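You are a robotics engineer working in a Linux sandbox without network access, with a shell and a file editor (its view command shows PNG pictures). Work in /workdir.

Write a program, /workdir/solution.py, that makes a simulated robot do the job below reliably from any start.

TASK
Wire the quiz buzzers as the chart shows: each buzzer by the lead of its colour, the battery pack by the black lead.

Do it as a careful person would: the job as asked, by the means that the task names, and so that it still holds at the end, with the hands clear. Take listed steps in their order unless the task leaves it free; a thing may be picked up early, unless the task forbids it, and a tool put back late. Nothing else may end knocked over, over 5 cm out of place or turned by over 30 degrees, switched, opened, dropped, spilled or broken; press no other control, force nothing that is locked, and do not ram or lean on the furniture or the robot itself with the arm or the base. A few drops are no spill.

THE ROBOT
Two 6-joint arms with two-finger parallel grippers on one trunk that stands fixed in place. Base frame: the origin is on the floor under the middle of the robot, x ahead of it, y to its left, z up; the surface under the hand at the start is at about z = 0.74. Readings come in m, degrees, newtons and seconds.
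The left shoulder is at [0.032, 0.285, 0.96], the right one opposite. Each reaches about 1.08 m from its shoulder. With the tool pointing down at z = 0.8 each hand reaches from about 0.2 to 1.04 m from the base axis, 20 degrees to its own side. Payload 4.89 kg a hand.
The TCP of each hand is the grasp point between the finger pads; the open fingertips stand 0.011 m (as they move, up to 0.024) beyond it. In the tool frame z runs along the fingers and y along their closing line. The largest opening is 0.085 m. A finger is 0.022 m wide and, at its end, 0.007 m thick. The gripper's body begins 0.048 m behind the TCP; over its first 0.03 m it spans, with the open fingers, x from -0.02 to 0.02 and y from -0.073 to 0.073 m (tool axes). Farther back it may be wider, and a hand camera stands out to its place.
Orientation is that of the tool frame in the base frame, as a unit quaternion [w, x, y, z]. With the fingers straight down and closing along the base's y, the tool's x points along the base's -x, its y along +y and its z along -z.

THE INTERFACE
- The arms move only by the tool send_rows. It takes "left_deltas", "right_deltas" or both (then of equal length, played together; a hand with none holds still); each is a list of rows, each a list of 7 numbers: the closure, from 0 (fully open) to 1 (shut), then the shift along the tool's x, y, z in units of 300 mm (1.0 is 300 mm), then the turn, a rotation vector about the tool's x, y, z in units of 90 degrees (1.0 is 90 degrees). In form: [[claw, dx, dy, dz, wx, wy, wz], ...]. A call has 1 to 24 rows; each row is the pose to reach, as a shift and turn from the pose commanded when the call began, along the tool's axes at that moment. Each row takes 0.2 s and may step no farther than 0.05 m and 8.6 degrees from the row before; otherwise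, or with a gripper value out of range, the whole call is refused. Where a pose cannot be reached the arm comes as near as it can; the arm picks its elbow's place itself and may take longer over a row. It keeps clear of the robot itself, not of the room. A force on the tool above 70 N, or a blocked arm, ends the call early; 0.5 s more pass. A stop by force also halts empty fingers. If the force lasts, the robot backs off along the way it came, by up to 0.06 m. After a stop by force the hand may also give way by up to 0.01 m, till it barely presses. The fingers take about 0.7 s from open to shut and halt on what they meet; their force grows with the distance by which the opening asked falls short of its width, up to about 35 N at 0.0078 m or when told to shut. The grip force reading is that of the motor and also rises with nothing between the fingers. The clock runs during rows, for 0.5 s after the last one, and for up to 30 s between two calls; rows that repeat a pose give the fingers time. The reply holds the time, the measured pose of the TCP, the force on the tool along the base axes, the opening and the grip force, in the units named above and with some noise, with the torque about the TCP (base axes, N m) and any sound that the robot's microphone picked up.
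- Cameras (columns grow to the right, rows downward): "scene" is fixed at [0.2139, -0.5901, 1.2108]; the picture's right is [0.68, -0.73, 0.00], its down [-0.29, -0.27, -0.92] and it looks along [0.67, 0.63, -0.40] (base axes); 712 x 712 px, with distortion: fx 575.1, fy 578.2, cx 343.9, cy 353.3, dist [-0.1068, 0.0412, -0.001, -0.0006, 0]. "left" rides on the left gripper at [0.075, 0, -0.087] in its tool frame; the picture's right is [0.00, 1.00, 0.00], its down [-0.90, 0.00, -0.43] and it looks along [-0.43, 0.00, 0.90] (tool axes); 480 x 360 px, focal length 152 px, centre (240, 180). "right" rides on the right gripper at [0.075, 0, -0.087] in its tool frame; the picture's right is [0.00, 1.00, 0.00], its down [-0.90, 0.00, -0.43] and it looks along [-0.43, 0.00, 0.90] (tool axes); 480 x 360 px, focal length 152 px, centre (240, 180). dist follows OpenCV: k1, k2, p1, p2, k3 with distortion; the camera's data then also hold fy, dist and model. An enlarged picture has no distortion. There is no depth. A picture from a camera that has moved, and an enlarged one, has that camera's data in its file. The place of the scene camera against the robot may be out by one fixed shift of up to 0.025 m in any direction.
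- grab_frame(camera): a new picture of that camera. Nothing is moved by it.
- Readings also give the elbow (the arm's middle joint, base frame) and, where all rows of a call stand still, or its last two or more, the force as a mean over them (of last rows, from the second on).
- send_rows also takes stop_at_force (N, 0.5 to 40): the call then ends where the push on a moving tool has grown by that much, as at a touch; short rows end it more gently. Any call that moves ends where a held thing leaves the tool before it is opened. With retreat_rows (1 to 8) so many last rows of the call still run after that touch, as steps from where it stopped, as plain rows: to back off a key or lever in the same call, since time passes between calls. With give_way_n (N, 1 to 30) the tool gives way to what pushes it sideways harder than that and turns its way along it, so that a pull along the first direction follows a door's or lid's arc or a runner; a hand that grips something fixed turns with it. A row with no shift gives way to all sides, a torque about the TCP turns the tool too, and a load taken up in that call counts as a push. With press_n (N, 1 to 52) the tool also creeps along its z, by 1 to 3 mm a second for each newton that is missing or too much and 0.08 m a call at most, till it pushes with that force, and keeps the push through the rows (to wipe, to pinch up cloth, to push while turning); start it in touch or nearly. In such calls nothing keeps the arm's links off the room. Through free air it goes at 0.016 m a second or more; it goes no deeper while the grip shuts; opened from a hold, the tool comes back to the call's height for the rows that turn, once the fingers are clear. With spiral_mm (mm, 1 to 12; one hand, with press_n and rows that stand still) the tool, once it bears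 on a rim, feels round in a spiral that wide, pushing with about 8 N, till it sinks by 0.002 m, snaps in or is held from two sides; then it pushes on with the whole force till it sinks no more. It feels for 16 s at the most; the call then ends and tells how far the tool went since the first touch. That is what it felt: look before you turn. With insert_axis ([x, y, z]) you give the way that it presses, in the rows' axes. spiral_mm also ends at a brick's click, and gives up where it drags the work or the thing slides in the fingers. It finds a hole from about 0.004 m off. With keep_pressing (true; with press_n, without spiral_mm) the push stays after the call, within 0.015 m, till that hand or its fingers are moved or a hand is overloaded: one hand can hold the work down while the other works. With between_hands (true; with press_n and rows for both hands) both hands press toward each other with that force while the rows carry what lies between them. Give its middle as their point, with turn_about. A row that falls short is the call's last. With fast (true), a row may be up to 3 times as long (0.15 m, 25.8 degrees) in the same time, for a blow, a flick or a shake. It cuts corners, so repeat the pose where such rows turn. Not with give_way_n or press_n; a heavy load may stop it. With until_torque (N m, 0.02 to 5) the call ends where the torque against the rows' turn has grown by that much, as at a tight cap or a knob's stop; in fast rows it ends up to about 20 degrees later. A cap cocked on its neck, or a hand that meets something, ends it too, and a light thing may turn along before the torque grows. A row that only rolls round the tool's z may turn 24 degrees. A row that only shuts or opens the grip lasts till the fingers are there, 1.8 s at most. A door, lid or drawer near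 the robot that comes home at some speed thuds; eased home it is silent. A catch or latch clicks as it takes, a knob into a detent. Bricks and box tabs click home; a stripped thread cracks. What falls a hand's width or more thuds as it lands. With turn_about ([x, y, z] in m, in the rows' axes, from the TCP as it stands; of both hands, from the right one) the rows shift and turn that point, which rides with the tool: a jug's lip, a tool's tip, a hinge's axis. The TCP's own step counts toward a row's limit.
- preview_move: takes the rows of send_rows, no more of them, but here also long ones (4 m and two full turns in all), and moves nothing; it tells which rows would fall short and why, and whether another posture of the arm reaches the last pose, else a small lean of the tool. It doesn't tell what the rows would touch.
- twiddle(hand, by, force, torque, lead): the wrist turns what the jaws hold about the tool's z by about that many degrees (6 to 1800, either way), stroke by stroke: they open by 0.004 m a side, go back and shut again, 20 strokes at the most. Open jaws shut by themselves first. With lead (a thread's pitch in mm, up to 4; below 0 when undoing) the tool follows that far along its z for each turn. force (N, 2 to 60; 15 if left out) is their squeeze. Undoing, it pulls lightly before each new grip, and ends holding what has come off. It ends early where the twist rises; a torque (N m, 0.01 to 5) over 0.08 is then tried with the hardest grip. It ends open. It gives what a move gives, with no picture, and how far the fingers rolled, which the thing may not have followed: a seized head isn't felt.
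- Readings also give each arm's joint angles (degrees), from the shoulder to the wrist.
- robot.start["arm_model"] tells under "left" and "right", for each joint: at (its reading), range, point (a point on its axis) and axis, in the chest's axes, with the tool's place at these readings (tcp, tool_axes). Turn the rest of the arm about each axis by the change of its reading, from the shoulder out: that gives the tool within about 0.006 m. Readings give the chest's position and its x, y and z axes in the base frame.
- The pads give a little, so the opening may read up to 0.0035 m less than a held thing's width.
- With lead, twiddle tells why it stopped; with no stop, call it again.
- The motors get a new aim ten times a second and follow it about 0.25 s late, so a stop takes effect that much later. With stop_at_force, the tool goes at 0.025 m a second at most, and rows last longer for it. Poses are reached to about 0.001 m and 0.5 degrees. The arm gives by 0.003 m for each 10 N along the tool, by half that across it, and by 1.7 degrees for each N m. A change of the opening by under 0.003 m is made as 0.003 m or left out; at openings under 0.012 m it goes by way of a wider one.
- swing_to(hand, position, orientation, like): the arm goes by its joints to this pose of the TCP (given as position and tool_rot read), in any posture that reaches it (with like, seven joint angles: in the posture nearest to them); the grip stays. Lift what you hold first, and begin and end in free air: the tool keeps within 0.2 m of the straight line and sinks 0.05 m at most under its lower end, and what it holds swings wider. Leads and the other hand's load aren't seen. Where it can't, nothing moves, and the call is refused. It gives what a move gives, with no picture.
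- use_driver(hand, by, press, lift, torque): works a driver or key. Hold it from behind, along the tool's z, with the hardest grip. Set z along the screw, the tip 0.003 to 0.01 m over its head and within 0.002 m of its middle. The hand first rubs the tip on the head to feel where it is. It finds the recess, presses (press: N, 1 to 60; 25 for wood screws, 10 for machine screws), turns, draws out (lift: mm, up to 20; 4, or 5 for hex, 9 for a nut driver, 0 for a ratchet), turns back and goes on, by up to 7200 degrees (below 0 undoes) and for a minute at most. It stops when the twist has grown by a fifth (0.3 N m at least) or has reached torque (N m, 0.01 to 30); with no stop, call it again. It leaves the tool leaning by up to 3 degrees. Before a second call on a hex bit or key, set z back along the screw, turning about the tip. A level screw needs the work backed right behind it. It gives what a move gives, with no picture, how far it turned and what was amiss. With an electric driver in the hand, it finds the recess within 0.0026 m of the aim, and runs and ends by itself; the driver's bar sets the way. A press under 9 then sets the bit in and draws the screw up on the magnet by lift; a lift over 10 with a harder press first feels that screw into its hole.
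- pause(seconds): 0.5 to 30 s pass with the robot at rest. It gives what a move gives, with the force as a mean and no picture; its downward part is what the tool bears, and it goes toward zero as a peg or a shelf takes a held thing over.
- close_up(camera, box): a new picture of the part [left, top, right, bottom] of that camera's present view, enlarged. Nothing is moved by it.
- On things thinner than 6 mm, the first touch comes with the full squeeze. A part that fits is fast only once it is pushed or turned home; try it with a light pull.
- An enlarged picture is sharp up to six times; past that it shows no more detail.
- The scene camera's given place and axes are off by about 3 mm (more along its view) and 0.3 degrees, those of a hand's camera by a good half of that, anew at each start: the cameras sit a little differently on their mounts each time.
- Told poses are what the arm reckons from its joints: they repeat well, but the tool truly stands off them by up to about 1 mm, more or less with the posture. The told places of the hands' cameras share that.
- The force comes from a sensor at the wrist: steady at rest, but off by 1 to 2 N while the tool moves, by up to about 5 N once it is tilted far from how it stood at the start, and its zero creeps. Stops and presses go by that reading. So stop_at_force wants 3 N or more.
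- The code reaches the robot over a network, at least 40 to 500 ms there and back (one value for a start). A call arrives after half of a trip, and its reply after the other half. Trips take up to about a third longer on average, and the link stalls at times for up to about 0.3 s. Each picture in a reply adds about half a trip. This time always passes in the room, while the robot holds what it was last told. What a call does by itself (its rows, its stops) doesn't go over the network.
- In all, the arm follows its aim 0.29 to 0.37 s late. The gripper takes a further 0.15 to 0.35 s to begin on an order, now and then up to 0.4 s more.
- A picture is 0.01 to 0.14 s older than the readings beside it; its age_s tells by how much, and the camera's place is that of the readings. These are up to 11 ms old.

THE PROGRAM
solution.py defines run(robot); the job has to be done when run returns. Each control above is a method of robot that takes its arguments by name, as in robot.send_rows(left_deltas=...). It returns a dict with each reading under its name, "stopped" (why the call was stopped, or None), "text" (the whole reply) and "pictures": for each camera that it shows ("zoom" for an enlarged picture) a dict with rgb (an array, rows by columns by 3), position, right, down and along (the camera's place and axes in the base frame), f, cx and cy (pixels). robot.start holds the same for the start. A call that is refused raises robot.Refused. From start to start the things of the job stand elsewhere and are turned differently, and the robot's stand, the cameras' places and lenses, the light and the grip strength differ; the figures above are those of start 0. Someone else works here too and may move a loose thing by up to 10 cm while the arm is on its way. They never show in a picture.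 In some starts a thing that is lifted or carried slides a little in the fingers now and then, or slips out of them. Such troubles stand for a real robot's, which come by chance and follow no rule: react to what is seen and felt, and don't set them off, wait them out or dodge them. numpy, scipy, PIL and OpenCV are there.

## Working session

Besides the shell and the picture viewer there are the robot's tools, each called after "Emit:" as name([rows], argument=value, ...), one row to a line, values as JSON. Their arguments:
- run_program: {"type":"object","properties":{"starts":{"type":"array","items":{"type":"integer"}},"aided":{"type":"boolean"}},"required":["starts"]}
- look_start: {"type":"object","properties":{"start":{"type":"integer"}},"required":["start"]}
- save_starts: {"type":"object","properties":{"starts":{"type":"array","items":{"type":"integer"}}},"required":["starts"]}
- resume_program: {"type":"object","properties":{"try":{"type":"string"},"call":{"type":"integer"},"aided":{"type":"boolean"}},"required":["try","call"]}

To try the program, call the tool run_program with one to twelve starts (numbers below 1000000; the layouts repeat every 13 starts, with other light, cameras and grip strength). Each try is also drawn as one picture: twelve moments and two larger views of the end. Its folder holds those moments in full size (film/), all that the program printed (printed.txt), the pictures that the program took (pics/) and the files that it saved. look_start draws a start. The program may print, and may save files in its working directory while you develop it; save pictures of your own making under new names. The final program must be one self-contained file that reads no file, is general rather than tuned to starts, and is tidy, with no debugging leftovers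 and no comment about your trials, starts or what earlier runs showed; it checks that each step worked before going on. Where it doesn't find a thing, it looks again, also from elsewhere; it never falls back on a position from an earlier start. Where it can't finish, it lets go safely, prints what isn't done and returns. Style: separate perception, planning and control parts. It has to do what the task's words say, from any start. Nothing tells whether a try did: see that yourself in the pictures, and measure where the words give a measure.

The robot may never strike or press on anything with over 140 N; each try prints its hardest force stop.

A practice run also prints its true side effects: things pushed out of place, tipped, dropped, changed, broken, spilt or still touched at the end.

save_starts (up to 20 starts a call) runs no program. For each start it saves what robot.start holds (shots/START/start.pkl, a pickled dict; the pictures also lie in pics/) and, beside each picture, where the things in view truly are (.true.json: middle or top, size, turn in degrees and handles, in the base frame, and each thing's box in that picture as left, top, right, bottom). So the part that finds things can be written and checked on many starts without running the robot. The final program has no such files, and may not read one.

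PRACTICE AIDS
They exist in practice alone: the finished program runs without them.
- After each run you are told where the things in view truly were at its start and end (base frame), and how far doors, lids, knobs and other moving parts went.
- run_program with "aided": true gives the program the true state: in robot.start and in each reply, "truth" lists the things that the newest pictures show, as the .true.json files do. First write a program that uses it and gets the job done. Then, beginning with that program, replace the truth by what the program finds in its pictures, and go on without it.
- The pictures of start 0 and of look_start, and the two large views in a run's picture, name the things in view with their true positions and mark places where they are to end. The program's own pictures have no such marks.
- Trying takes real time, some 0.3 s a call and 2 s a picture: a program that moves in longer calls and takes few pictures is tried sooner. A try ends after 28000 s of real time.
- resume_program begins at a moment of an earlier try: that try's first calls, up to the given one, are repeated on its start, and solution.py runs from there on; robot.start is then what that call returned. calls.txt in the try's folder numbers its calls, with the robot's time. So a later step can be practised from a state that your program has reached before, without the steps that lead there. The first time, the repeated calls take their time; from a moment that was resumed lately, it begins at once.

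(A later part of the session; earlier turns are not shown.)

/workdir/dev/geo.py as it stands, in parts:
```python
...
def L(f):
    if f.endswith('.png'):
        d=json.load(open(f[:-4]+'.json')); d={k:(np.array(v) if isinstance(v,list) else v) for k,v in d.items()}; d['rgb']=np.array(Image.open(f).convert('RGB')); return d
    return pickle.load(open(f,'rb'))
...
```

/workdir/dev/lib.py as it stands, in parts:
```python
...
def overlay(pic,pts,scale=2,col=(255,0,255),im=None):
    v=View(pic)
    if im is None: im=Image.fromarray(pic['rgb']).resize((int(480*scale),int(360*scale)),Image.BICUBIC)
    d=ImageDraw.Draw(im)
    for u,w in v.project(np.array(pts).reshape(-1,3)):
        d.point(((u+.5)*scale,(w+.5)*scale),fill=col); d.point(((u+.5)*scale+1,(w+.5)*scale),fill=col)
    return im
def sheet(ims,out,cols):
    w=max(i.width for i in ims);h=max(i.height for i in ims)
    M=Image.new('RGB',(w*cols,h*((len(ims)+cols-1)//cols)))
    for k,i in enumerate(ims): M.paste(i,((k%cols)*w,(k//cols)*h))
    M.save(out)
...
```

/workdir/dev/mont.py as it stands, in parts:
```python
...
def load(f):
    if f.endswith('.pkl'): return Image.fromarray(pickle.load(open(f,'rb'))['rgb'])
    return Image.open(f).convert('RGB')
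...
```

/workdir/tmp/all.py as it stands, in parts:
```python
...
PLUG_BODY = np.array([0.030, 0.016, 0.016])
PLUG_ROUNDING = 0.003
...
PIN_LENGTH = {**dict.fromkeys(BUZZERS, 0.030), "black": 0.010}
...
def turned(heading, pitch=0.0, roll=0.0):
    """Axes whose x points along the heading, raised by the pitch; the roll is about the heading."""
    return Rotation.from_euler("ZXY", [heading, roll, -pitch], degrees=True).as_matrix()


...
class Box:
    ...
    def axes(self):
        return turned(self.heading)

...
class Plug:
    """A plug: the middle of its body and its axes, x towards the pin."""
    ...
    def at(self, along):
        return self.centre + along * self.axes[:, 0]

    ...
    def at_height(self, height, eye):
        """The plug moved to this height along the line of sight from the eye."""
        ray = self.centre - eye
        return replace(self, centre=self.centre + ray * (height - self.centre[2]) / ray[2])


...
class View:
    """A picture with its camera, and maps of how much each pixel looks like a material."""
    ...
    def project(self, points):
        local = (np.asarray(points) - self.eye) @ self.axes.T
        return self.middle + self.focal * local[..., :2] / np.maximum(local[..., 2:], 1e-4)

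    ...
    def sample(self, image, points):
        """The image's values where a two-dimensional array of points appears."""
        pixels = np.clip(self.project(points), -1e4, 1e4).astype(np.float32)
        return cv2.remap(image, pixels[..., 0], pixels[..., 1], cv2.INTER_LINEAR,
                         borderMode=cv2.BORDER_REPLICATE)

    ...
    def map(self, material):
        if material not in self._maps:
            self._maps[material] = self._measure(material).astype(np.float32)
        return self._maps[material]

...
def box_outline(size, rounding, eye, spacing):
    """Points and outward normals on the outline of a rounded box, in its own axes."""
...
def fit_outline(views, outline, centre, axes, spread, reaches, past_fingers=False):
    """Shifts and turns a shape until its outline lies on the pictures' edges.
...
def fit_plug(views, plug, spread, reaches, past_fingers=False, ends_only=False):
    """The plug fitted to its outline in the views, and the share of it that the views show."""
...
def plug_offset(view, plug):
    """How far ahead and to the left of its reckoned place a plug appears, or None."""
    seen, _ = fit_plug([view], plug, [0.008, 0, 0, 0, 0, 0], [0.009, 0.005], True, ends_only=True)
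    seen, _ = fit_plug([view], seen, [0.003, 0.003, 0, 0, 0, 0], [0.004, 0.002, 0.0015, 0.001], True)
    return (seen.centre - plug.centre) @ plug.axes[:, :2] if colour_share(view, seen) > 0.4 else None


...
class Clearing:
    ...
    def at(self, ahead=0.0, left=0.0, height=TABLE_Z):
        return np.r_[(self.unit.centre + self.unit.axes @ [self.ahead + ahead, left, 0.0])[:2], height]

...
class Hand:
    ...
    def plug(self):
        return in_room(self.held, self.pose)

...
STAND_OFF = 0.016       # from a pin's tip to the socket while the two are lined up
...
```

```bash
cd /workdir && dev/lg 012_start19 46 54 260; dev/lg 012_start21 143 147 260; python3 dev/ins.py 012_start18 012_start19 012_start21 | cut -c1-220; sed -n 50,56p runs/012_start19/calls.txt | cut -c1-400
```

```text
[46]  r 4  [0.8863, -0.0211, 0.8879] F [0.1, -0.3, 0.3] w 0.0852 
[47] measure_plug -> yellow[834.1 -58.9 748. ]h-143.5p-0.0 
[47] choose_grasp -> None 
[47] choose_grasp -> None cpu1.1
[48]  r 6  [0.9311, -0.1587, 0.8869] F [-0.3, -0.1, 0.2] w 0.0852 
[50]  r 5  [0.9118, -0.0794, 0.8987] F [-0.7, -0.5, 0.8] w 0.0852 
[51] measure_plug -> yellow[ 878.4 -118.   748. ]h-143.7p-0.0 
[51] choose_grasp -> G[ 888.9 -117.4  770.9][-144.   -5.  -14.]w23 cpu1.2
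[51] TAKE (right, yellow[ 878.4 -118.   748. ]h-143.7p-0.0, G[ 888.9 -117.4  770.9][-144.   -5.  -14.]w23)
[52]  r 24  [0.9037, -0.1018, 0.8899] F [-0.1, 0.1, 0.4] w 0.0228 
[53] SETBACK the way to the plug is blocked
[53] CONNECT (yellow, 1)
[54]  r 11  [0.8599, -0.2303, 1.0182] F [-0.1, -0.1, 0.3] w 0.0852 
[144]  l 5  [0.9861, 0.2638, 0.8986] F [0.2, 0.3, -0.2] w 0.0851 
[145] measure_plug -> red[953.7 222.6 748. ]h179.9p0.0 
[145] choose_grasp -> G[963.6 228.6 771.5][171.  -5.  14.]w34 
[145] TAKE (left, red[953.7 222.6 748. ]h179.9p0.0, G[963.6 228.6 771.5][171.  -5.  14.]w34)
[146]  l 24  [0.9792, 0.2628, 0.8938] F [0.5, 0.5, -0.2] w 0.0337 
[147] SETBACK the way to the plug is blocked
[147] CONNECT (red, 1)
== 012_start18
48 r yellow 804,-65 h172 z748 p0 G p3 r0 tw0 dz19 | pre z748 p0 LINE z780 p1 f P! p
79 l yellow 640,187 h91 z748 p0 G p18 r0 tw0 dz21 | pre z748 p0 LINE z779 p0 f P! p
101 l red 833,209 h166 z748 p0 G p3 r0 tw0 dz19 | pre z748 p0 LINE z780 p-1 f P! p
130 l red 619,300 h78 z748 p0 G p10 r0 tw-0 dz20 | pre z748 p0 LINE z780 p1 f P! p
165 l black 899,356 h-154 z748 p-0 G p10 r7 tw-0 dz22 | pre z748 p0 LINE z781 p0 f P! p
195 l black 604,453 h70 z748 p0 G p10 r0 tw0 dz20 | pre z748 p0 LINE z779 p0 f P! p
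219 r green 833,-228 h171 z748 p0 G p10 r0 tw-0 dz20 | pre z748 p0 LINE z780 p0 f P! p
248 r green 610,-105 h-75 z748 p-0 G p10 r0 tw0 dz20 | pre z748 p0 LINE z780 p0 f S[2,0,-1] f P! p
276 r blue 730,-366 h176 z748 p0 G p10 r-0 tw9 dz20 | pre z748 p0 LINE z780 p1 f P! p
306 r blue 648,-189 h-65 z748 p-0 G p10 r0 tw-0 dz20 | pre z748 p0 LINE z778 p0 f S[18,-1,1] f P! p
== 012_start19
140 l red 891,221 h-167 z748 p-0 G p10 r7 tw-0 dz22 | pre z748 p0 LINE z780 p0 f P! p
170 l red 602,318 h82 z748 p0 G p10 r0 tw0 dz20 | pre z748 p0 LINE z780 p0 f P! p
194 r green 913,-240 h-174 z748 p-0 G p3 r0 tw9 dz19 | pre z748 p0 LINE z781 p0 f P! p
223 r green 594,-121 h-89 z748 p-0 G p10 r0 tw0 dz20 | pre z748 p0 LINE z780 p0 f P! p
247 l black 805,391 h-168 z748 p-0 G p10 r0 tw9 dz20 | pre z748 p0 LINE z780 p-1 f P! p
276 l black 606,453 h71 z748 p0 G p10 r0 tw0 dz20 | pre z748 p0 LINE z780 p0 f P! p
300 r blue 873,-388 h157 z748 p0 G p10 r0 tw-0 dz20 | pre z748 p0 LINE z780 p0 f P! p
330 r blue 608,-238 h-79 z748 p-0 G p10 r-0 tw0 dz20 | pre z748 p0 LINE z780 p0 f P! p
577 r yellow 878,-118 h-144 z748 p-0 G p-5 r-14 tw-0 dz23 | <way to the plug is b> pre z748 p0
== 012_start21
50 r yellow 807,-81 h152 z748 p0 G p10 r-7 tw-0 dz22 | pre z748 p0 LINE z779 p3 f S[6,0,1] f P P! p
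84 l yellow 623,162 h99 z748 p0 G p10 r0 tw-0 dz20 | pre z753 p19 LINE z785 p19 f S[0,-6,-1] f S[5,0,-7] f f P P P P <plug jams in the soc>
122 l yellow 633,250 h73 z748 p0 G p10 r0 tw-0 dz20 | pre z751 p0 LINE z781 p-1 f P P P! p
185 l red 954,311 h179 z749 p-11 G p-1 r-2 tw-9 dz18 | pre z748 p0 LINE z779 p16 f S[0,-6,-2] f S[0,-1,0] f f P P P P <plug jams in the soc>
231 l red 732,79 h4 z748 p0 G p10 r0 tw-0 dz20 | pre z751 p0 <fingers did not clos>
245 l red 732,80 h4 z748 p0 G p10 r0 tw-0 dz20 | pre z751 p0 LINE z779 p2 f P P! p <plug cannot be grasp>
288 r green 882,-234 h-168 z748 p-0 G p3 r-7 tw0 dz21 | pre z748 p0 LINE z780 p0 f P! p
317 r green 661,-108 h-82 z748 p-0 G p26 r0 tw9 dz21 | pre z748 p0 LINE z779 p0 f S[2,-1,2] f P! p
343 l black 842,374 h-161 z748 p-0 G p10 r0 tw-0 dz20 | pre z748 p0 LINE z780 p3 f S[0,0,0] f P! p
374 l black 611,454 h73 z748 p0 G p10 r0 tw0 dz20 | pre z748 p0 LINE z780 p0 f S[2,-1,1] f P! p
399 r blue 796,-375 h-145 z748 p-0 G p10 r0 tw-0 dz24 | pre z748 p0 LINE z780 p2 f S[6,-1,2] f P! p
431 r blue 610,-209 h-80 z748 p-0 G p10 r0 tw0 dz20 | pre z748 p0 LINE z781 p0 f P! p <plug cannot be grasp> <plug cannot be grasp>
487 l red 850,47 h0 z780 p0 G p10 r0 tw0 dz14 | pre z780 p0 LINE z780 p0 f P! p
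515 l red 621,272 h82 z762 p-29 G p-19 r0 tw-0 dz16 |
50 89.6 s send_rows
51 89.7 s close_up
52 94.3 s send_rows
53 97.5 s send_rows
54 97.6 s close_up
55 100.2 s send_rows
56 100.3 s close_up
```

```bash
cd /workdir && cat dev/lib.py; cat > tmp/p1.py <<'E'
import sys,re,glob; sys.path.insert(0,'/workdir/dev')
from lib import *
import pickle
data=[]
for D in sorted(glob.glob('runs/01[012]_*')):
    lines=open(f'{D}/log.txt').read().splitlines(); sock=None; col=None; tc={}
    for k,l in enumerate(lines):
        if not l.startswith('['): continue
        n=int(l[1:].split()[0])
        m=re.search(r'TAKE \((\w+), (\w+)\[',l)
        if m: side,col=m[1],m[2]
        m=re.search(r'PLUG_IN .*\[([-\d. ]+)\]',l)
        if m: sock=np.array(m[1].split(),float)/1000
        if ' pic z' in l and sock is not None and k+1<len(lines) and 'plug_offset' in ''.join(lines[k+1:k+3]) and 'find_socket' in ''.join(lines[k+1:k+4]):
            p=L(f'{D}/z{n:03d}.pkl')
            if not p.get('truth'): continue
            c=sock-[STAND_OFF+PIN_LENGTH[col]+0.015,0,0]
            t=min([t for t in p['truth'] if t['name']==col+' plug'],key=lambda t:np.linalg.norm(np.array(t['centre'])-c))
            g=sorted(glob.glob(f'{D}/g*_{side}.pkl'))[0]
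            data.append((D,n,col,c,t,p,View(L(g)).table_colour))
pickle.dump(data,open('tmp/lineups.pkl','wb')); print(len(data)); print([d[4]['tilt']-90 for d in data]); print(data[0][4])
E
python3 tmp/p1.py
```

```text
import glob,sys,types
sys.path.insert(0,'/workdir/dev')
from geo import L,start_plugs
S=types.ModuleType('S'); sys.modules['S']=S
exec(compile(''.join(open(f).read() for f in sorted(glob.glob('/workdir/src/*.py'))),'/workdir/tmp/all.py','exec'),S.__dict__)
open('/workdir/tmp/all.py','w').write(''.join(open(f).read() for f in sorted(glob.glob('/workdir/src/*.py'))))
globals().update({k:v for k,v in S.__dict__.items() if not k.startswith('__')})
np.set_printoptions(precision=4,suppress=True,linewidth=200)
from PIL import Image, ImageDraw
def overlay(pic,pts,scale=2,col=(255,0,255),im=None):
    v=View(pic)
    if im is None: im=Image.fromarray(pic['rgb']).resize((int(480*scale),int(360*scale)),Image.BICUBIC)
    d=ImageDraw.Draw(im)
    for u,w in v.project(np.array(pts).reshape(-1,3)):
        d.point(((u+.5)*scale,(w+.5)*scale),fill=col); d.point(((u+.5)*scale+1,(w+.5)*scale),fill=col)
    return im
def sheet(ims,out,cols):
    w=max(i.width for i in ims);h=max(i.height for i in ims)
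    M=Image.new('RGB',(w*cols,h*((len(ims)+cols-1)//cols)))
    for k,i in enumerate(ims): M.paste(i,((k%cols)*w,(k//cols)*h))
    M.save(out)
def grey(m): return Image.fromarray(np.uint8(np.clip(m,0,1)*255)).convert('RGB')
74
[1, 0, -1, 1, 0, 0, 0, 0, 1, 0, 0, 0, 0, 0, -1, 0, 0, 0, 3, 19, 19, -1, 16, 17, 2, 0, 0, 3, 0, 2, 0, 0, 1, 0, 0, -8, 0, 0, 8, 0, 12, 0, -8, 0, 8, 0, -8, 0, 0, 0, 1, -8, -1, 12, 15, 0, 8, -4, 4, 4, -8, 8, 1, 12, 18, 0, -8, -8, -8, -4, 0, 8, 8, 11]
{'name': 'yellow plug', 'centre': [0.815, -0.042, 0.78], 'size': [0.016, 0.016, 0.07], 'yaw': -90.0, 'tilt': 91, 'foot_top_z': [0.772, 0.788]}
```

```bash
cd /workdir && cat > tmp/p2.py <<'E'
import sys,re,glob; sys.path.insert(0,'/workdir/dev')
from lib import *
import pickle
data=pickle.load(open('tmp/lineups.pkl','rb')); ims=[]; res=[]
for D,n,col,c,t,p,tc in data:
    v=View(p,tc); plug=Plug(col,c,turned(0))
    best=None
    off=plug_offset(v,plug)
    seen,_=fit_plug([v],plug,[0.008,0,0,0,0,0],[0.009,0.005],True,ends_only=True)
    seen,sup=fit_plug([v],seen,[0.003,0.003,0.001,0,25,0],[0.004,0.003,0.002,0.0015,0.001,0.001],True)
    res.append((t['tilt']-90,seen.pitch,sup,col,D[-7:],n))
    if abs(t['tilt']-90)>=8 or len(res)%12==0:
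        im=overlay(p,seen.centre+box_outline(PLUG_BODY,PLUG_ROUNDING,(v.eye-seen.centre)@seen.axes,0.001)[0]@seen.axes.T,1.5)
        im=overlay(p,[plug.tip],1.5,(0,255,255),im)
        u,w=v.project(plug.at(0.01))*1.5; im=im.crop((int(u-110),int(w-170),int(u+110),int(w+170))); ImageDraw.Draw(im).text((3,3),f"{t['tilt']-90} fit {seen.pitch:.0f}",fill=(255,255,0)); ims.append(im)
for r in sorted(res): print('%d:%.0f(%.1f%s)'%(r[0],r[1],r[2],r[3][:3]),end=' ')
sheet(ims[:21],'tmp/a.png',7)
E
python3 tmp/p2.py
```

```text
-8:-10(0.9yel) -8:-9(0.9yel) -8:-7(0.9red) -8:-7(0.9red) -8:-6(0.9red) -8:-6(0.9yel) -8:-4(0.9red) -8:2(0.9red) -4:2(0.9red) -4:3(0.9red) -1:3(0.4bla) -1:3(0.9red) -1:4(0.8red) -1:11(0.6yel) 0:-20(0.4gre) 0:-7(0.4blu) 0:-7(0.6blu) 0:-7(0.7blu) 0:-5(0.3gre) 0:-4(0.7gre) 0:-4(0.8yel) 0:-3(0.7gre) 0:-3(0.3bla) 0:-2(0.9yel) 0:-2(0.8blu) 0:-1(0.9yel) 0:-1(0.9yel) 0:-1(0.8yel) 0:-1(0.9yel) 0:-0(0.9yel) 0:-0(0.9yel) 0:0(0.9red) 0:1(0.3bla) 0:2(0.7yel) 0:2(0.9yel) 0:3(0.4bla) 0:4(0.8red) 0:4(0.8red) 0:4(0.3bla) 0:5(0.9red) 0:5(0.8red) 0:6(0.9red) 0:14(0.8red) 0:15(0.8yel) 0:27(0.7gre) 0:28(0.7gre) 1:-6(0.7blu) 1:-4(0.8yel) 1:-3(0.8yel) 1:2(0.9red) 1:4(0.8red) 1:6(0.8red) 2:-4(0.6blu) 2:0(0.9red) 3:-2(0.4bla) 3:-1(0.8yel) 4:7(0.8red) 4:15(0.9red) 8:-11(0.8red) 8:-11(0.8red) 8:-11(0.8red) 8:7(0.9yel) 8:7(0.9yel) 8:15(0.8red) 11:-6(0.6red) 12:-8(0.7red) 12:-4(0.7red) 12:6(0.8yel) 15:-3(0.6red) 16:-7(0.9red) 17:-8(0.8red) 18:-1(0.8red) 19:0(0.8yel) 19:0(0.9yel) 
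```

View /workdir/tmp/a.png

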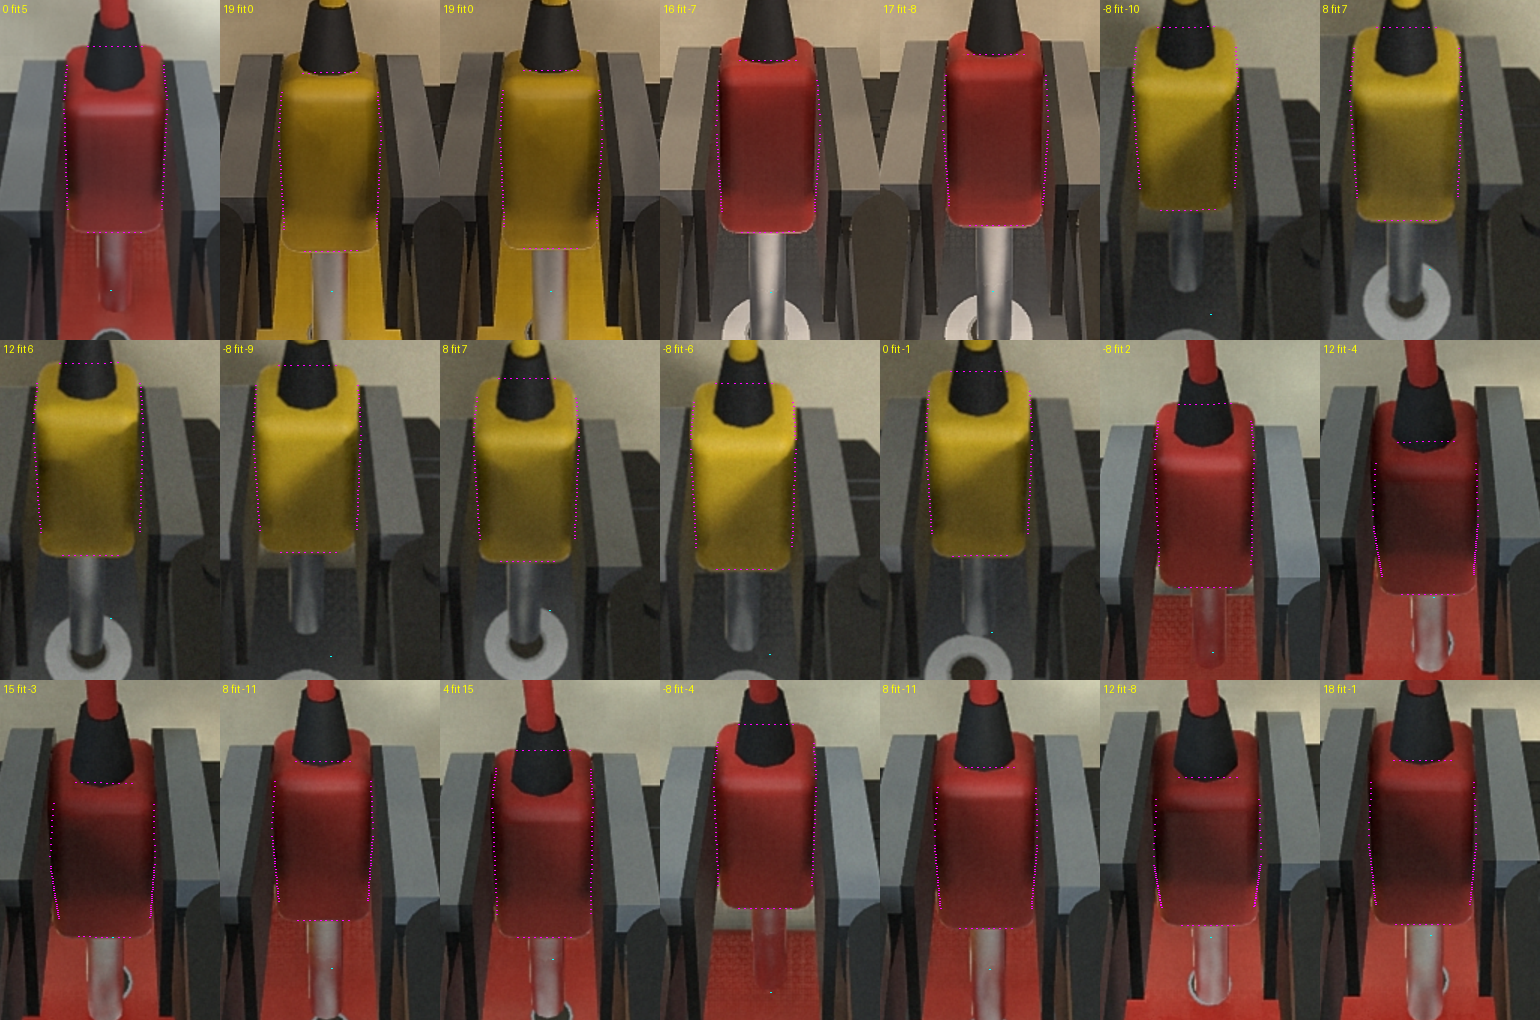

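```bash
cd /workdir && cat > tmp/p3.py <<'E'
import sys,re,glob; sys.path.insert(0,'/workdir/dev')
from lib import *
import pickle
data=pickle.load(open('tmp/lineups.pkl','rb')); ims=[]
def ring(x,r,a0=0,a1=360,n=24):
    a=np.radians(np.linspace(a0,a1,n)); return np.c_[np.full(n,x),r*np.sin(a),r*np.cos(a)]
for k in (0,19,22,35,38,52):
    D,n,col,c,t,p,tc=data[k]
    v=View(p,tc); ax=turned(0,t['tilt']-90); plug=Plug(col,np.array(t['centre'])-0.01*ax[:,0],ax)
    def outline(eye):
        pts,nr=box_outline(PLUG_BODY,PLUG_ROUNDING,eye,0.0005)
        w=~((pts[:,0]<-0.012)&(np.abs(nr[:,1])<0.1))
        return [(col,pts[w],nr[w])]
    ce,axes,sup=fit_outline([v],outline,plug.centre,ax,[0.003,0.003,0.0005,0,0,0],[0.003,0.002,0.001,0.001],True)
    print(col,t['tilt']-90,(ce-plug.centre)*1000,sup)
    s=4
    im=overlay(p,ce+box_outline(PLUG_BODY,PLUG_ROUNDING,(v.eye-ce)@ax,0.0005)[0]@ax.T,s)
    im=overlay(p,ce+np.vstack([ring(-0.015,0.0055),ring(-0.025,0.0032)])@ax.T,s,(0,255,255),im)
    im=overlay(p,ce+ring(-0.025,0.002)@ax.T,s,(255,255,255),im)
    u,w=v.project(ce-0.008*ax[:,0])*s; ims.append(im.crop((int(u-200),int(w-330),int(u+200),int(w+380))))
sheet(ims[:4],'tmp/a.png',4)
E
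python3 tmp/p3.py
```

```text
yellow 1 [ 0.846   1.4926 -0.5368] [0.6154]
yellow 19 [-0.51    0.4503 -1.0657] [0.891]
red 16 [ 0.4854  0.0733 -1.004 ] [1.]
yellow -8 [ 1.4668 -2.0477 -0.2577] [0.9615]
yellow 8 [ 0.7123 -1.8918 -0.5155] [0.9038]
red -1 [ 2.6283 -2.5518  0.4207] [0.9167]
```

View /workdir/tmp/a.png

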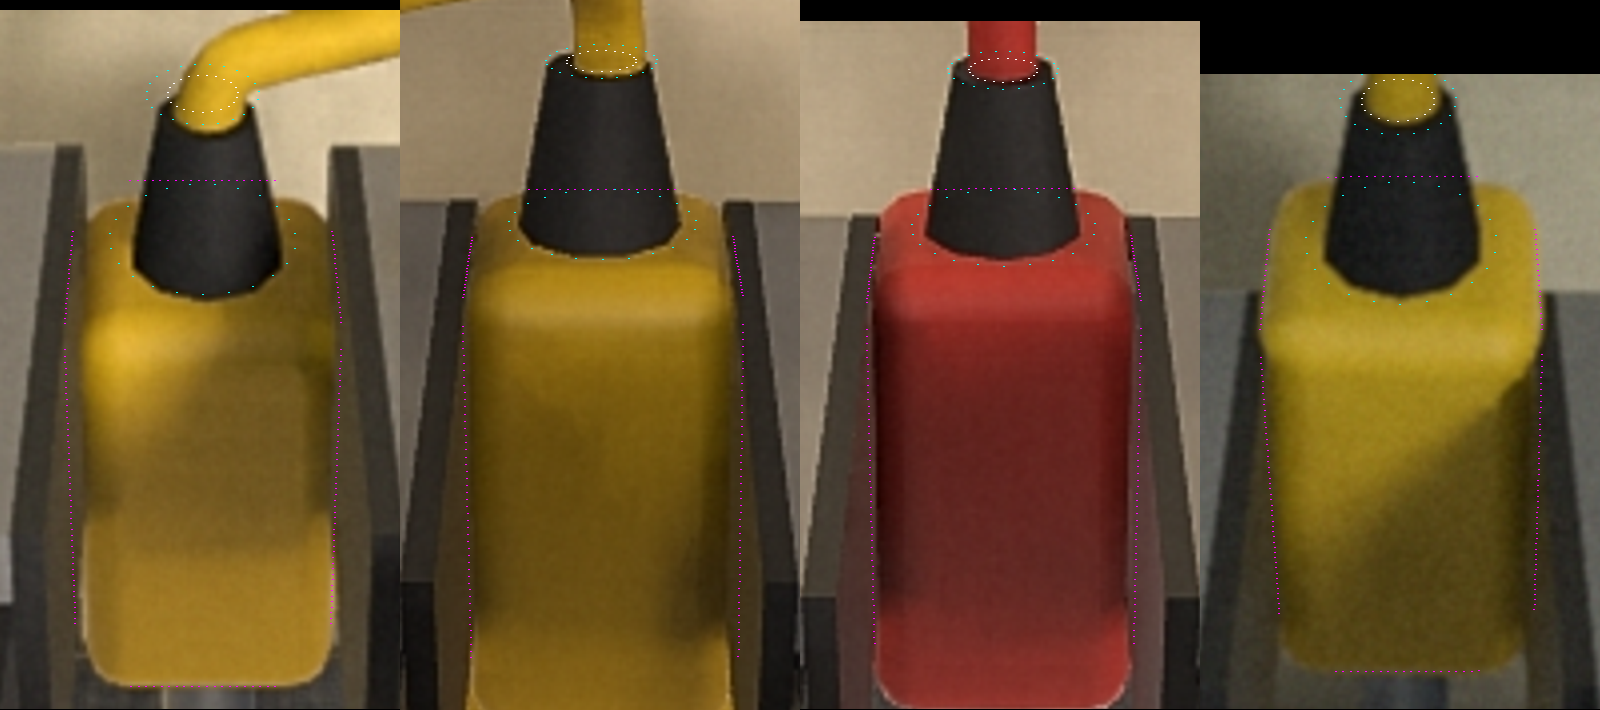

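```bash
cd /workdir && cat > tmp/p4.py <<'E'
import sys,re,glob; sys.path.insert(0,'/workdir/dev')
from lib import *
import pickle
data=pickle.load(open('tmp/lineups.pkl','rb'))
def marks(rb=4.7,rc=2.0):
    return 0.001*np.array([[(-25,y,np.sqrt(rc**2-y*y)) for y in (-0.8,-0.3,0.3,0.8)],
        [(-14.0,y,-7.2) for y in (-5.2,-4.6,4.6,5.2)],
        [(-15,y,np.sqrt(rb**2-y*y)) for y in (-1.8,-0.6,0.6,1.8)],
        [(14.0,y,7.2) for y in (-4.5,-3.5,3.5,4.5)]])
SIGN=np.array([-1,1,1,-1.])
def held(view,plug,upw=0.004,**k):
    M=marks(**k)
    steps=cv2.Sobel(cv2.GaussianBlur(view.map(plug.colour),(0,0),1.0),cv2.CV_32F,0,1,scale=0.125*4)
    along,up=[a.ravel() for a in np.meshgrid(np.arange(-0.010,0.010,0.0002),np.arange(-0.006,0.0061,0.0005))]
    centres=plug.centre+np.outer(along,plug.axes[:,0])+np.outer(up,plug.axes[:,2])
    best=None
    for pitch in np.arange(-30,31.):
        axes=plug.axes@turned(0,pitch)
        s=view.sample(steps,centres[:,None]+M.reshape(-1,3)@axes.T).reshape(-1,4,4).mean(axis=2)*SIGN
        s=np.sqrt(np.maximum(s,0))
        sc=s.mean(axis=1)-0.02*(up/upw)**2
        i=sc.argmax()
        if best is None or sc[i]>best[0]: best=(sc[i],Plug(plug.colour,centres[i],axes),s[i])
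    return best
if __name__=='__main__':
  E=[]
  for D,n,col,c,t,p,tc in data:
    if col=='black': continue
    v=View(p,tc); plug=Plug(col,c,turned(0)); off=plug_offset(v,plug)
    if off is not None: plug.centre=c+[0,off[1],0]
    ax=turned(0,t['tilt']-90); true=Plug(col,np.array(t['centre'])-0.01*ax[:,0],ax)
    if v.project(true.tail)[1]<4: continue
    sc,seen,s=held(v,plug)
    e=(seen.tip-true.tip)*1000; e0=(plug.tip-true.tip)*1000
    print(D[-7:],n,col[:3],'true',t['tilt']-90,'fit %.0f'%seen.pitch,'tip err x%.1f z%.1f (was z%.1f)'%(e[0],e[2],e0[2]),np.round(s,1))
E
python3 tmp/p4.py
```

```text
start18 65 yel true 1 fit 1 tip err x4.6 z-3.8 (was z-0.6) [1.  0.9 0.8 1. ]
start18 88 yel true 0 fit 1 tip err x0.4 z0.3 (was z1.0) [1.1 1.  1.  0.1]
start18 118 red true -1 fit 1 tip err x-1.1 z1.9 (was z0.6) [1. 1. 1. 1.]
start18 140 red true 1 fit 0 tip err x2.8 z-4.1 (was z-0.6) [1.1 1.  1.  0. ]
start18 235 gre true 0 fit 1 tip err x6.3 z-3.2 (was z0.0) [1.  0.9 0.9 1. ]
start18 257 gre true 0 fit 0 tip err x6.7 z-5.0 (was z0.0) [1.  1.  0.7 0.2]
start18 293 blu true 1 fit 1 tip err x4.7 z-3.3 (was z-0.6) [1.  0.3 1.  0.9]
start18 315 blu true 0 fit 1 tip err x5.3 z-3.2 (was z2.0) [0.9 0.7 0.9 0.3]
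start19 157 red true 0 fit 2 tip err x1.6 z3.1 (was z0.0) [1.1 0.9 0.9 1. ]
start19 180 red true 0 fit 0 tip err x3.5 z-3.0 (was z0.0) [1.1 1.  1.1 0. ]
start19 210 gre true 0 fit -1 tip err x0.8 z-6.8 (was z-1.0) [1.  0.6 0.9 0.7]
start19 233 gre true 0 fit 0 tip err x2.9 z-6.0 (was z0.0) [1.  1.  0.8 0.3]
start19 317 blu true 0 fit 1 tip err x2.9 z-5.2 (was z0.0) [1.  0.8 0.9 1. ]
start19 339 blu true 0 fit 1 tip err x3.5 z-5.2 (was z0.0) [0.9 0.9 0.9 0.5]
start21 67 yel true 3 fit 3 tip err x5.8 z-3.0 (was z-1.8) [1.  0.9 0.7 1. ]
start21 93 yel true 19 fit 30 tip err x2.1 z2.1 (was z-19.4) [1.  0.6 1.  0.3]
start21 100 yel true 19 fit 19 tip err x1.7 z-1.7 (was z-18.4) [1.1 0.7 1.  0.4]
start21 131 yel true -1 fit -2 tip err x6.0 z-8.0 (was z-0.4) [1.1 1.  1.1 0. ]
start21 202 red true 16 fit 17 tip err x0.6 z-0.5 (was z-11.6) [1.  0.9 1.  1. ]
start21 209 red true 17 fit 17 tip err x0.8 z-1.6 (was z-12.2) [1.  0.9 1.  1.1]
start21 259 red true 2 fit 4 tip err x1.9 z-1.1 (was z-0.2) [1.  0.9 1.  1. ]
start21 304 gre true 0 fit -5 tip err x-0.4 z-3.9 (was z0.0) [0.9 0.  0.8 0.7]
start21 327 gre true 0 fit 3 tip err x9.4 z-0.6 (was z1.0) [0.8 1.  0.9 0.3]
start21 416 blu true 2 fit 3 tip err x6.0 z-2.9 (was z-1.2) [1.1 0.7 0.9 0.9]
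start21 441 blu true 0 fit 1 tip err x7.0 z-4.7 (was z-1.0) [1.  0.9 0.8 0.4]
start21 502 red true 0 fit 1 tip err x2.4 z-1.7 (was z0.0) [1. 1. 1. 1.]
_start3 59 yel true 1 fit 2 tip err x3.6 z-2.0 (was z-0.6) [0.9 0.8 0.9 0.9]
_start3 83 yel true 0 fit 0 tip err x5.4 z-2.5 (was z0.0) [1.  1.1 1.  0. ]
_start3 141 yel true 0 fit 1 tip err x3.6 z-2.2 (was z-1.0) [1.  0.9 0.9 0.9]
_start3 175 yel true 0 fit 1 tip err x3.6 z-1.2 (was z0.0) [1.  1.  0.8 0.9]
_start3 188 yel true 8 fit 9 tip err x3.4 z-1.3 (was z-5.9) [1.  0.9 0.9 0.9]
_start3 220 yel true 0 fit 1 tip err x4.0 z-2.2 (was z0.0) [1.  0.9 0.9 1. ]
_start3 233 yel true 12 fit 12 tip err x3.0 z-1.9 (was z-7.3) [1.  0.9 0.8 0.9]
_start3 265 yel true 0 fit 1 tip err x3.8 z-2.2 (was z-1.0) [1.  0.9 0.8 0.9]
_start3 310 yel true 0 fit 1 tip err x4.0 z-2.2 (was z-1.0) [1.  0.9 0.9 0.9]
_start3 323 yel true 8 fit 9 tip err x3.6 z-1.3 (was z-5.9) [0.9 0.9 0.9 0.9]
_start3 356 yel true 0 fit 1 tip err x3.0 z-1.2 (was z0.0) [1.  1.  0.9 1. ]
_start3 370 yel true -8 fit -6 tip err x3.9 z-1.8 (was z1.9) [0.9 0.9 0.9 1. ]
_start3 404 yel true 0 fit 1 tip err x3.2 z-1.7 (was z0.0) [0.9 0.9 1.  0.9]
_start3 417 yel true 0 fit 2 tip err x3.0 z-1.4 (was z-4.0) [1.  0.9 0.9 0.9]
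_start7 63 red true 0 fit 1 tip err x-0.3 z3.3 (was z1.0) [1.1 0.9 1.  1. ]
_start7 85 red true 1 fit 3 tip err x2.1 z0.7 (was z-0.6) [1.1 0.8 1.1 0.1]
_start7 100 red true -8 fit -6 tip err x1.3 z3.2 (was z2.9) [0.8 1.  1.  1. ]
_start7 118 red true -1 fit 1 tip err x1.8 z1.9 (was z0.6) [1.  0.9 1.  0.3]
_start7 130 red true 12 fit 11 tip err x5.1 z-2.7 (was z-10.3) [1.1 1.  1.1 0. ]
_start7 137 red true 15 fit 14 tip err x4.1 z-2.7 (was z-13.1) [1.1 0.9 1.1 0.1]
_start7 169 red true 0 fit 1 tip err x2.4 z0.8 (was z0.0) [1.  1.  0.9 0.2]
_start7 183 red true 8 fit 8 tip err x3.7 z-1.6 (was z-5.9) [1.1 1.  1.1 0. ]
_start7 200 red true -4 fit -3 tip err x0.4 z3.1 (was z3.4) [1.  1.  0.8 1. ]
_start7 215 red true 4 fit 5 tip err x1.3 z1.5 (was z-1.4) [0.9 1.  1.  0.2]
_start7 231 red true 4 fit 4 tip err x3.8 z-2.3 (was z-7.4) [1.1 1.  1.1 0. ]
_start7 246 red true -8 fit -6 tip err x0.9 z3.7 (was z6.9) [0.9 1.  0.9 1.1]
_start7 259 red true 8 fit 8 tip err x1.3 z0.4 (was z-6.9) [1.  0.9 1.  0.1]
_start7 288 red true 12 fit 13 tip err x0.4 z2.3 (was z-7.3) [0.8 1.  1.  0.4]
_start7 295 red true 18 fit 18 tip err x2.1 z0.1 (was z-11.8) [1.1 1.  1.1 0. ]
_start7 326 red true 0 fit 1 tip err x2.2 z1.3 (was z0.0) [1.  1.  0.9 0.2]
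_start7 340 red true -8 fit -6 tip err x1.3 z2.7 (was z7.9) [0.9 1.  1.  1. ]
_start7 347 red true -8 fit -7 tip err x0.2 z2.4 (was z8.9) [1.  1.  0.8 1.1]
_start7 354 red true -8 fit -7 tip err x1.0 z1.9 (was z7.9) [0.9 1.  0.9 1. ]
_start7 384 red true 0 fit 1 tip err x3.2 z-1.7 (was z-4.0) [1.1 1.  1.1 0. ]
_start7 398 red true 8 fit 9 tip err x0.8 z1.7 (was z-6.9) [1.  0.9 1.  0.1]
_start7 414 red true 8 fit 8 tip err x5.1 z-2.1 (was z-7.9) [1.1 0.9 1.1 0. ]
_start7 421 red true 11 fit 11 tip err x3.4 z-0.6 (was z-10.7) [1.1 1.  1.1 0. ]
```

```bash
cd /workdir && cat > tmp/p5.py <<'E'
import sys,re,glob; sys.path.insert(0,'/workdir/dev'); sys.path.insert(0,'/workdir/tmp')
from lib import *
import p4,pickle,time
def marks(**k):
    return 0.001*np.array([[(-25,y,1.9) for y in (-0.8,-0.3,0.3,0.8)],
        [(-14.0,y,-7.2) for y in (-5.2,-4.6,4.6,5.2)],
        [(-15,y,4.6) for y in (-1.2,-0.4,0.4,1.2)],
        [(14.0,y,7.2) for y in (-4.5,-0.8,0.8,4.5)]])
p4.marks=marks
for D,n,col,c,t,p,tc in p4.data:
    if col=='black': continue
    v=View(p,tc); plug=Plug(col,c,turned(0)); off=plug_offset(v,plug)
    if off is not None: plug.centre=c+[0,off[1],0]
    ax=turned(0,t['tilt']-90); true=Plug(col,np.array(t['centre'])-0.01*ax[:,0],ax)
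    if v.project(true.tail)[1]<4: continue
    t0=time.time(); sc,seen,s=p4.held(v,plug,upw=0.006); seen=seen.at_height(plug.centre[2],v.eye)
    e=(seen.tip-true.tip)*1000
    print(col[:3],t['tilt']-90,'%.0f'%seen.pitch,'x%.0f z%.0f'%(e[0],e[2]),'min%.1f@%d'%(s.min(),s.argmin()),end=' | ')
print(time.time()-t0)
E
python3 tmp/p5.py
```

```text
yel 1 1 x1 z0 min0.8@2 | yel 0 1 x-2 z2 min0.1@3 | red -1 1 x-1 z1 min1.0@1 | red 1 1 x0 z0 min0.6@3 | gre 0 1 x2 z1 min0.9@1 | gre 0 1 x1 z1 min0.5@3 | blu 1 1 x1 z0 min0.3@1 | blu 0 1 x-1 z3 min0.4@3 | red 0 2 x3 z2 min0.9@1 | red 0 1 x2 z1 min0.5@3 | gre 0 1 x-3 z-0 min0.7@1 | gre 0 0 x-3 z0 min0.6@3 | blu 0 1 x-3 z1 min0.8@1 | blu 0 1 x-2 z1 min0.6@3 | yel 3 3 x2 z1 min0.8@2 | yel 19 30 x1 z3 min0.6@1 | yel 19 19 x4 z-4 min0.7@1 | yel -1 -2 x-0 z-2 min0.0@3 | red 16 17 x-2 z2 min0.9@1 | red 17 17 x-2 z1 min0.9@1 | red 2 4 x-2 z3 min0.9@1 | gre 0 -2 x0 z-2 min0.0@1 | gre 0 2 x1 z3 min0.2@3 | blu 2 3 x2 z1 min0.7@1 | blu 0 1 x2 z-0 min0.6@3 | red 0 1 x-0 z1 min1.0@2 | yel 1 2 x1 z1 min0.8@1 | yel 0 0 x1 z0 min0.0@3 | yel 0 1 x2 z-0 min0.9@2 | yel 0 1 x2 z1 min0.9@2 | yel 8 9 x-0 z1 min0.9@2 | yel 0 1 x1 z1 min0.9@2 | yel 12 12 x-2 z2 min0.9@2 | yel 0 1 x2 z-0 min0.9@2 | yel 0 1 x2 z-0 min0.9@2 | yel 8 9 x0 z1 min0.9@3 | yel 0 1 x1 z1 min0.9@2 | yel -8 -6 x5 z-3 min0.9@0 | yel 0 0 x1 z0 min0.9@2 | yel 0 1 x4 z-3 min0.9@3 | red 0 1 x1 z2 min0.9@1 | red 1 3 x2 z2 min0.6@3 | red -8 -6 x5 z-2 min0.8@0 | red -1 1 x3 z1 min0.6@3 | red 12 12 x5 z-1 min0.7@3 | red 15 15 x5 z-1 min0.7@3 | red 0 1 x3 z1 min0.6@3 | red 8 8 x2 z0 min0.7@3 | red -4 -3 x2 z1 min0.8@2 | red 4 5 x0 z2 min0.5@3 | red 4 5 x7 z-4 min0.6@3 | red -8 -6 x2 z2 min0.9@0 | red 8 8 x3 z-1 min0.7@3 | red 12 13 x-0 z3 min0.7@3 | red 18 19 x-1 z3 min0.7@3 | red 0 1 x3 z1 min0.6@3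 | red -8 -6 x1 z3 min0.8@3 | red -8 -7 x-1 z3 min0.8@2 | red -8 -7 x1 z2 min0.8@3 | red 0 1 x6 z-3 min0.7@3 | red 8 9 x3 z0 min0.8@3 | red 8 9 x6 z-1 min0.7@3 | red 11 12 x7 z-1 min0.7@3 | 0.14819765090942383
```

```bash
cd /workdir && dev/lg 012_start21 245 272 170 | grep -v 'loose_plugs\|colour_share'; python3 - <<'E'
import sys,glob; sys.path.insert(0,'/workdir/dev')
from geo import L
for f in sorted(glob.glob('runs/012_start21/z26*.pkl')+glob.glob('runs/012_start21/z27*.pkl'))[:6]:
    p=L(f); print(f[-8:],[(t['name'],t['centre'],t['size'] if 'lead' in t['name'] or 'cord' in t['name'] else t.get('yaw')) for t in p['truth'] or [] if t['name'].startswith('red') and 'buzzer' not in t['name']])
E
```

```text
[245] measure_plug -> red[731.6  80.  748. ]h4.4p0.0 
[245] choose_grasp -> G[724.1  79.4 768. ][ 4. 10.  0.]w34 
[245] TAKE (left, red[731.6  80.  748. ]h4.4p0.0, G[724.1  79.4 768. ][ 4. 10.  0.]w34)
[246]  l 5  [0.7061, 0.0775, 0.8756] F [0.0, 0.3, 0.2] w 0.034 
[247]  l 5 g6 [0.7178, 0.0789, 0.8017] F [0.4, 0.8, 0.6] w 0.034 
[249]  l 4 g6 [0.7237, 0.0798, 0.7684] F [0.3, 0.3, 0.1] w 0.034 
[250]  l 3  [0.7239, 0.0793, 0.7693] F [-0.2, 0.3, 2.4] w 0.0164 
[251]  l 7 g9 [0.7148, 0.079, 0.8741] F [-0.1, 0.7, -0.4] w 0.0164 
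[252]  l 7 g6 [0.7149, 0.0784, 0.9751] F [-0.1, 1.0, -0.7] w 0.0164 
[253]  l 19 g6 [0.7144, 0.0818, 1.3947] F [0.4, 1.7, -1.3] w 0.016 
[254]  l 14 g6 [0.6545, 0.3598, 1.3949] F [0.4, 1.0, -0.7] w 0.016 
[255]  l 24  [0.6551, 0.2625, 1.1856] F [0.1, 1.8, -0.4] w 0.016 
[256]  l 24  [0.6535, 0.0649, 1.0173] F [-0.2, 1.2, -0.2] w 0.016 
[257]  l 20  [0.7974, 0.0466, 0.8754] F [0.0, 0.7, -0.8] w 0.016 
[257] PLUG_IN (unit socket 2[865.2  46.6 780. ])
[258]  l 6 g6 [0.7969, 0.0475, 0.8001] F [0.3, 0.7, -0.3] w 0.016 
[259] plug_offset -> [-0.0029 -0.0001] 
[259] find_socket -> unit socket 2[863.1  45.8 780. ] 
[260]  l 3 g6 [0.8064, 0.0453, 0.8007] F [-0.1, 0.7, -1.0] w 0.016 
[261]  l 3 g6 [0.8066, 0.0458, 0.7997] F [-0.3, 1.0, -0.3] w 0.016 
[262]  l 12 {press_n: 11.0} [0.8252, 0.0458, 0.8002] F [-9.3, 2.9, 1.6] T [-0.09, 0.14, 0.09] A [ 0.2  9.5 -0.1] w 0.016 
[262] feel_in -> True 
[263]  l 10 {press_n: 26.0} [0.8352, 0.0457, 0.8005] F [-19.7, 4.6, 4.5] T [-0.08, 0.44, 0.09] A [ 0.2  8.7 -0.1] w 0.016 
[264]  l 10 {press_n: 26.0} [0.8436, 0.0459, 0.8007] F [-26.2, 3.9, 5.0] T [-0.02, 0.51, 0.07] A [ 0.1  8.4 -0.1] w 0.016 heard: snap
[265]  l 5 {press_n: 18.2} [0.8435, 0.046, 0.8006] F [-17.4, 1.6, 3.1] T [-0.06, 0.47, 0.02] A [ 0.1  8.7 -0.2] w 0.016 
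[265] push_home -> True 
[266]  l 3  [0.8435, 0.0459, 0.7998] F [-0.4, 0.5, -0.3] w 0.0256 
[267]  l 7 g9 [0.848, 0.0467, 0.8762] F [-0.1, 0.9, -0.3] w 0.0256 
[267] CONNECT (red, 0)
[268]  l 12  [0.6591, 0.3299, 1.0165] F [-0.3, 0.2, -0.6] w 0.0851 
[270]  l 7  [0.7111, 0.2112, 0.8873] F [-0.2, 0.4, -0.4] w 0.0851 
[272]  l 4  [0.7104, 0.2902, 0.8873] F [0.1, 0.3, -0.4] w 0.0851 Traceback (most recent call last):
  File "<stdin>", line 4, in <module>
KeyError: 'size'
```

```bash
cd /workdir && python3 - <<'E'
import sys,glob; sys.path.insert(0,'/workdir/dev')
from lib import *
ims=[]
for f in ('z269','z271','z273'):
    p=L(f'runs/012_start21/{f}.pkl'); ims.append(Image.fromarray(p['rgb']).rotate(180))
    print([{k:v for k,v in t.items()} for t in p['truth'] or [] if t['name'].startswith('red') and 'buzzer' not in t['name']][:3] if f=='z269' else '')
sheet(ims,'tmp/a.png',3)
E
dev/lg 012_start21 67 76 150 | grep -v 'loose_plugs\|colour_share' | head -3; grep -n 'TAKE' runs/012_start21/log.txt | sed -n 3p
```

```text
[{'name': 'red lead', 'centre': [0.687, 0.085, 0.755], 'corners': [[0.827, 0.046, 0.779], [0.661, 0.227, 0.748], [0.6, 0.158, 0.742], [0.739, -0.007, 0.764]], 'top_z': 0.779}, {'name': 'red plug', 'centre': [0.86, 0.046, 0.78], 'size': [0.016, 0.016, 0.07], 'yaw': -90.0, 'tilt': 91, 'foot_top_z': [0.771, 0.788]}, {'name': 'red plug', 'centre': [0.657, 0.26, 0.748], 'size': [0.016, 0.016, 0.07], 'yaw': 7.0, 'tilt': 90, 'foot_top_z': [0.74, 0.756]}]


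[67] plug_offset -> [0.0048 0.0012] 
[67] find_socket -> unit socket 4[865.2 -40.5 780. ] 
[68]  r 3 g6 [0.8063, -0.0417, 0.801] F [0.7, -0.5, 0.3] w 0.016 
188:[122 t348] TAKE (left, yellow[633.1 249.5 748. ]h73.1p0.0, G[631.  242.3 768. ][73. 10.  0.]w34)
```

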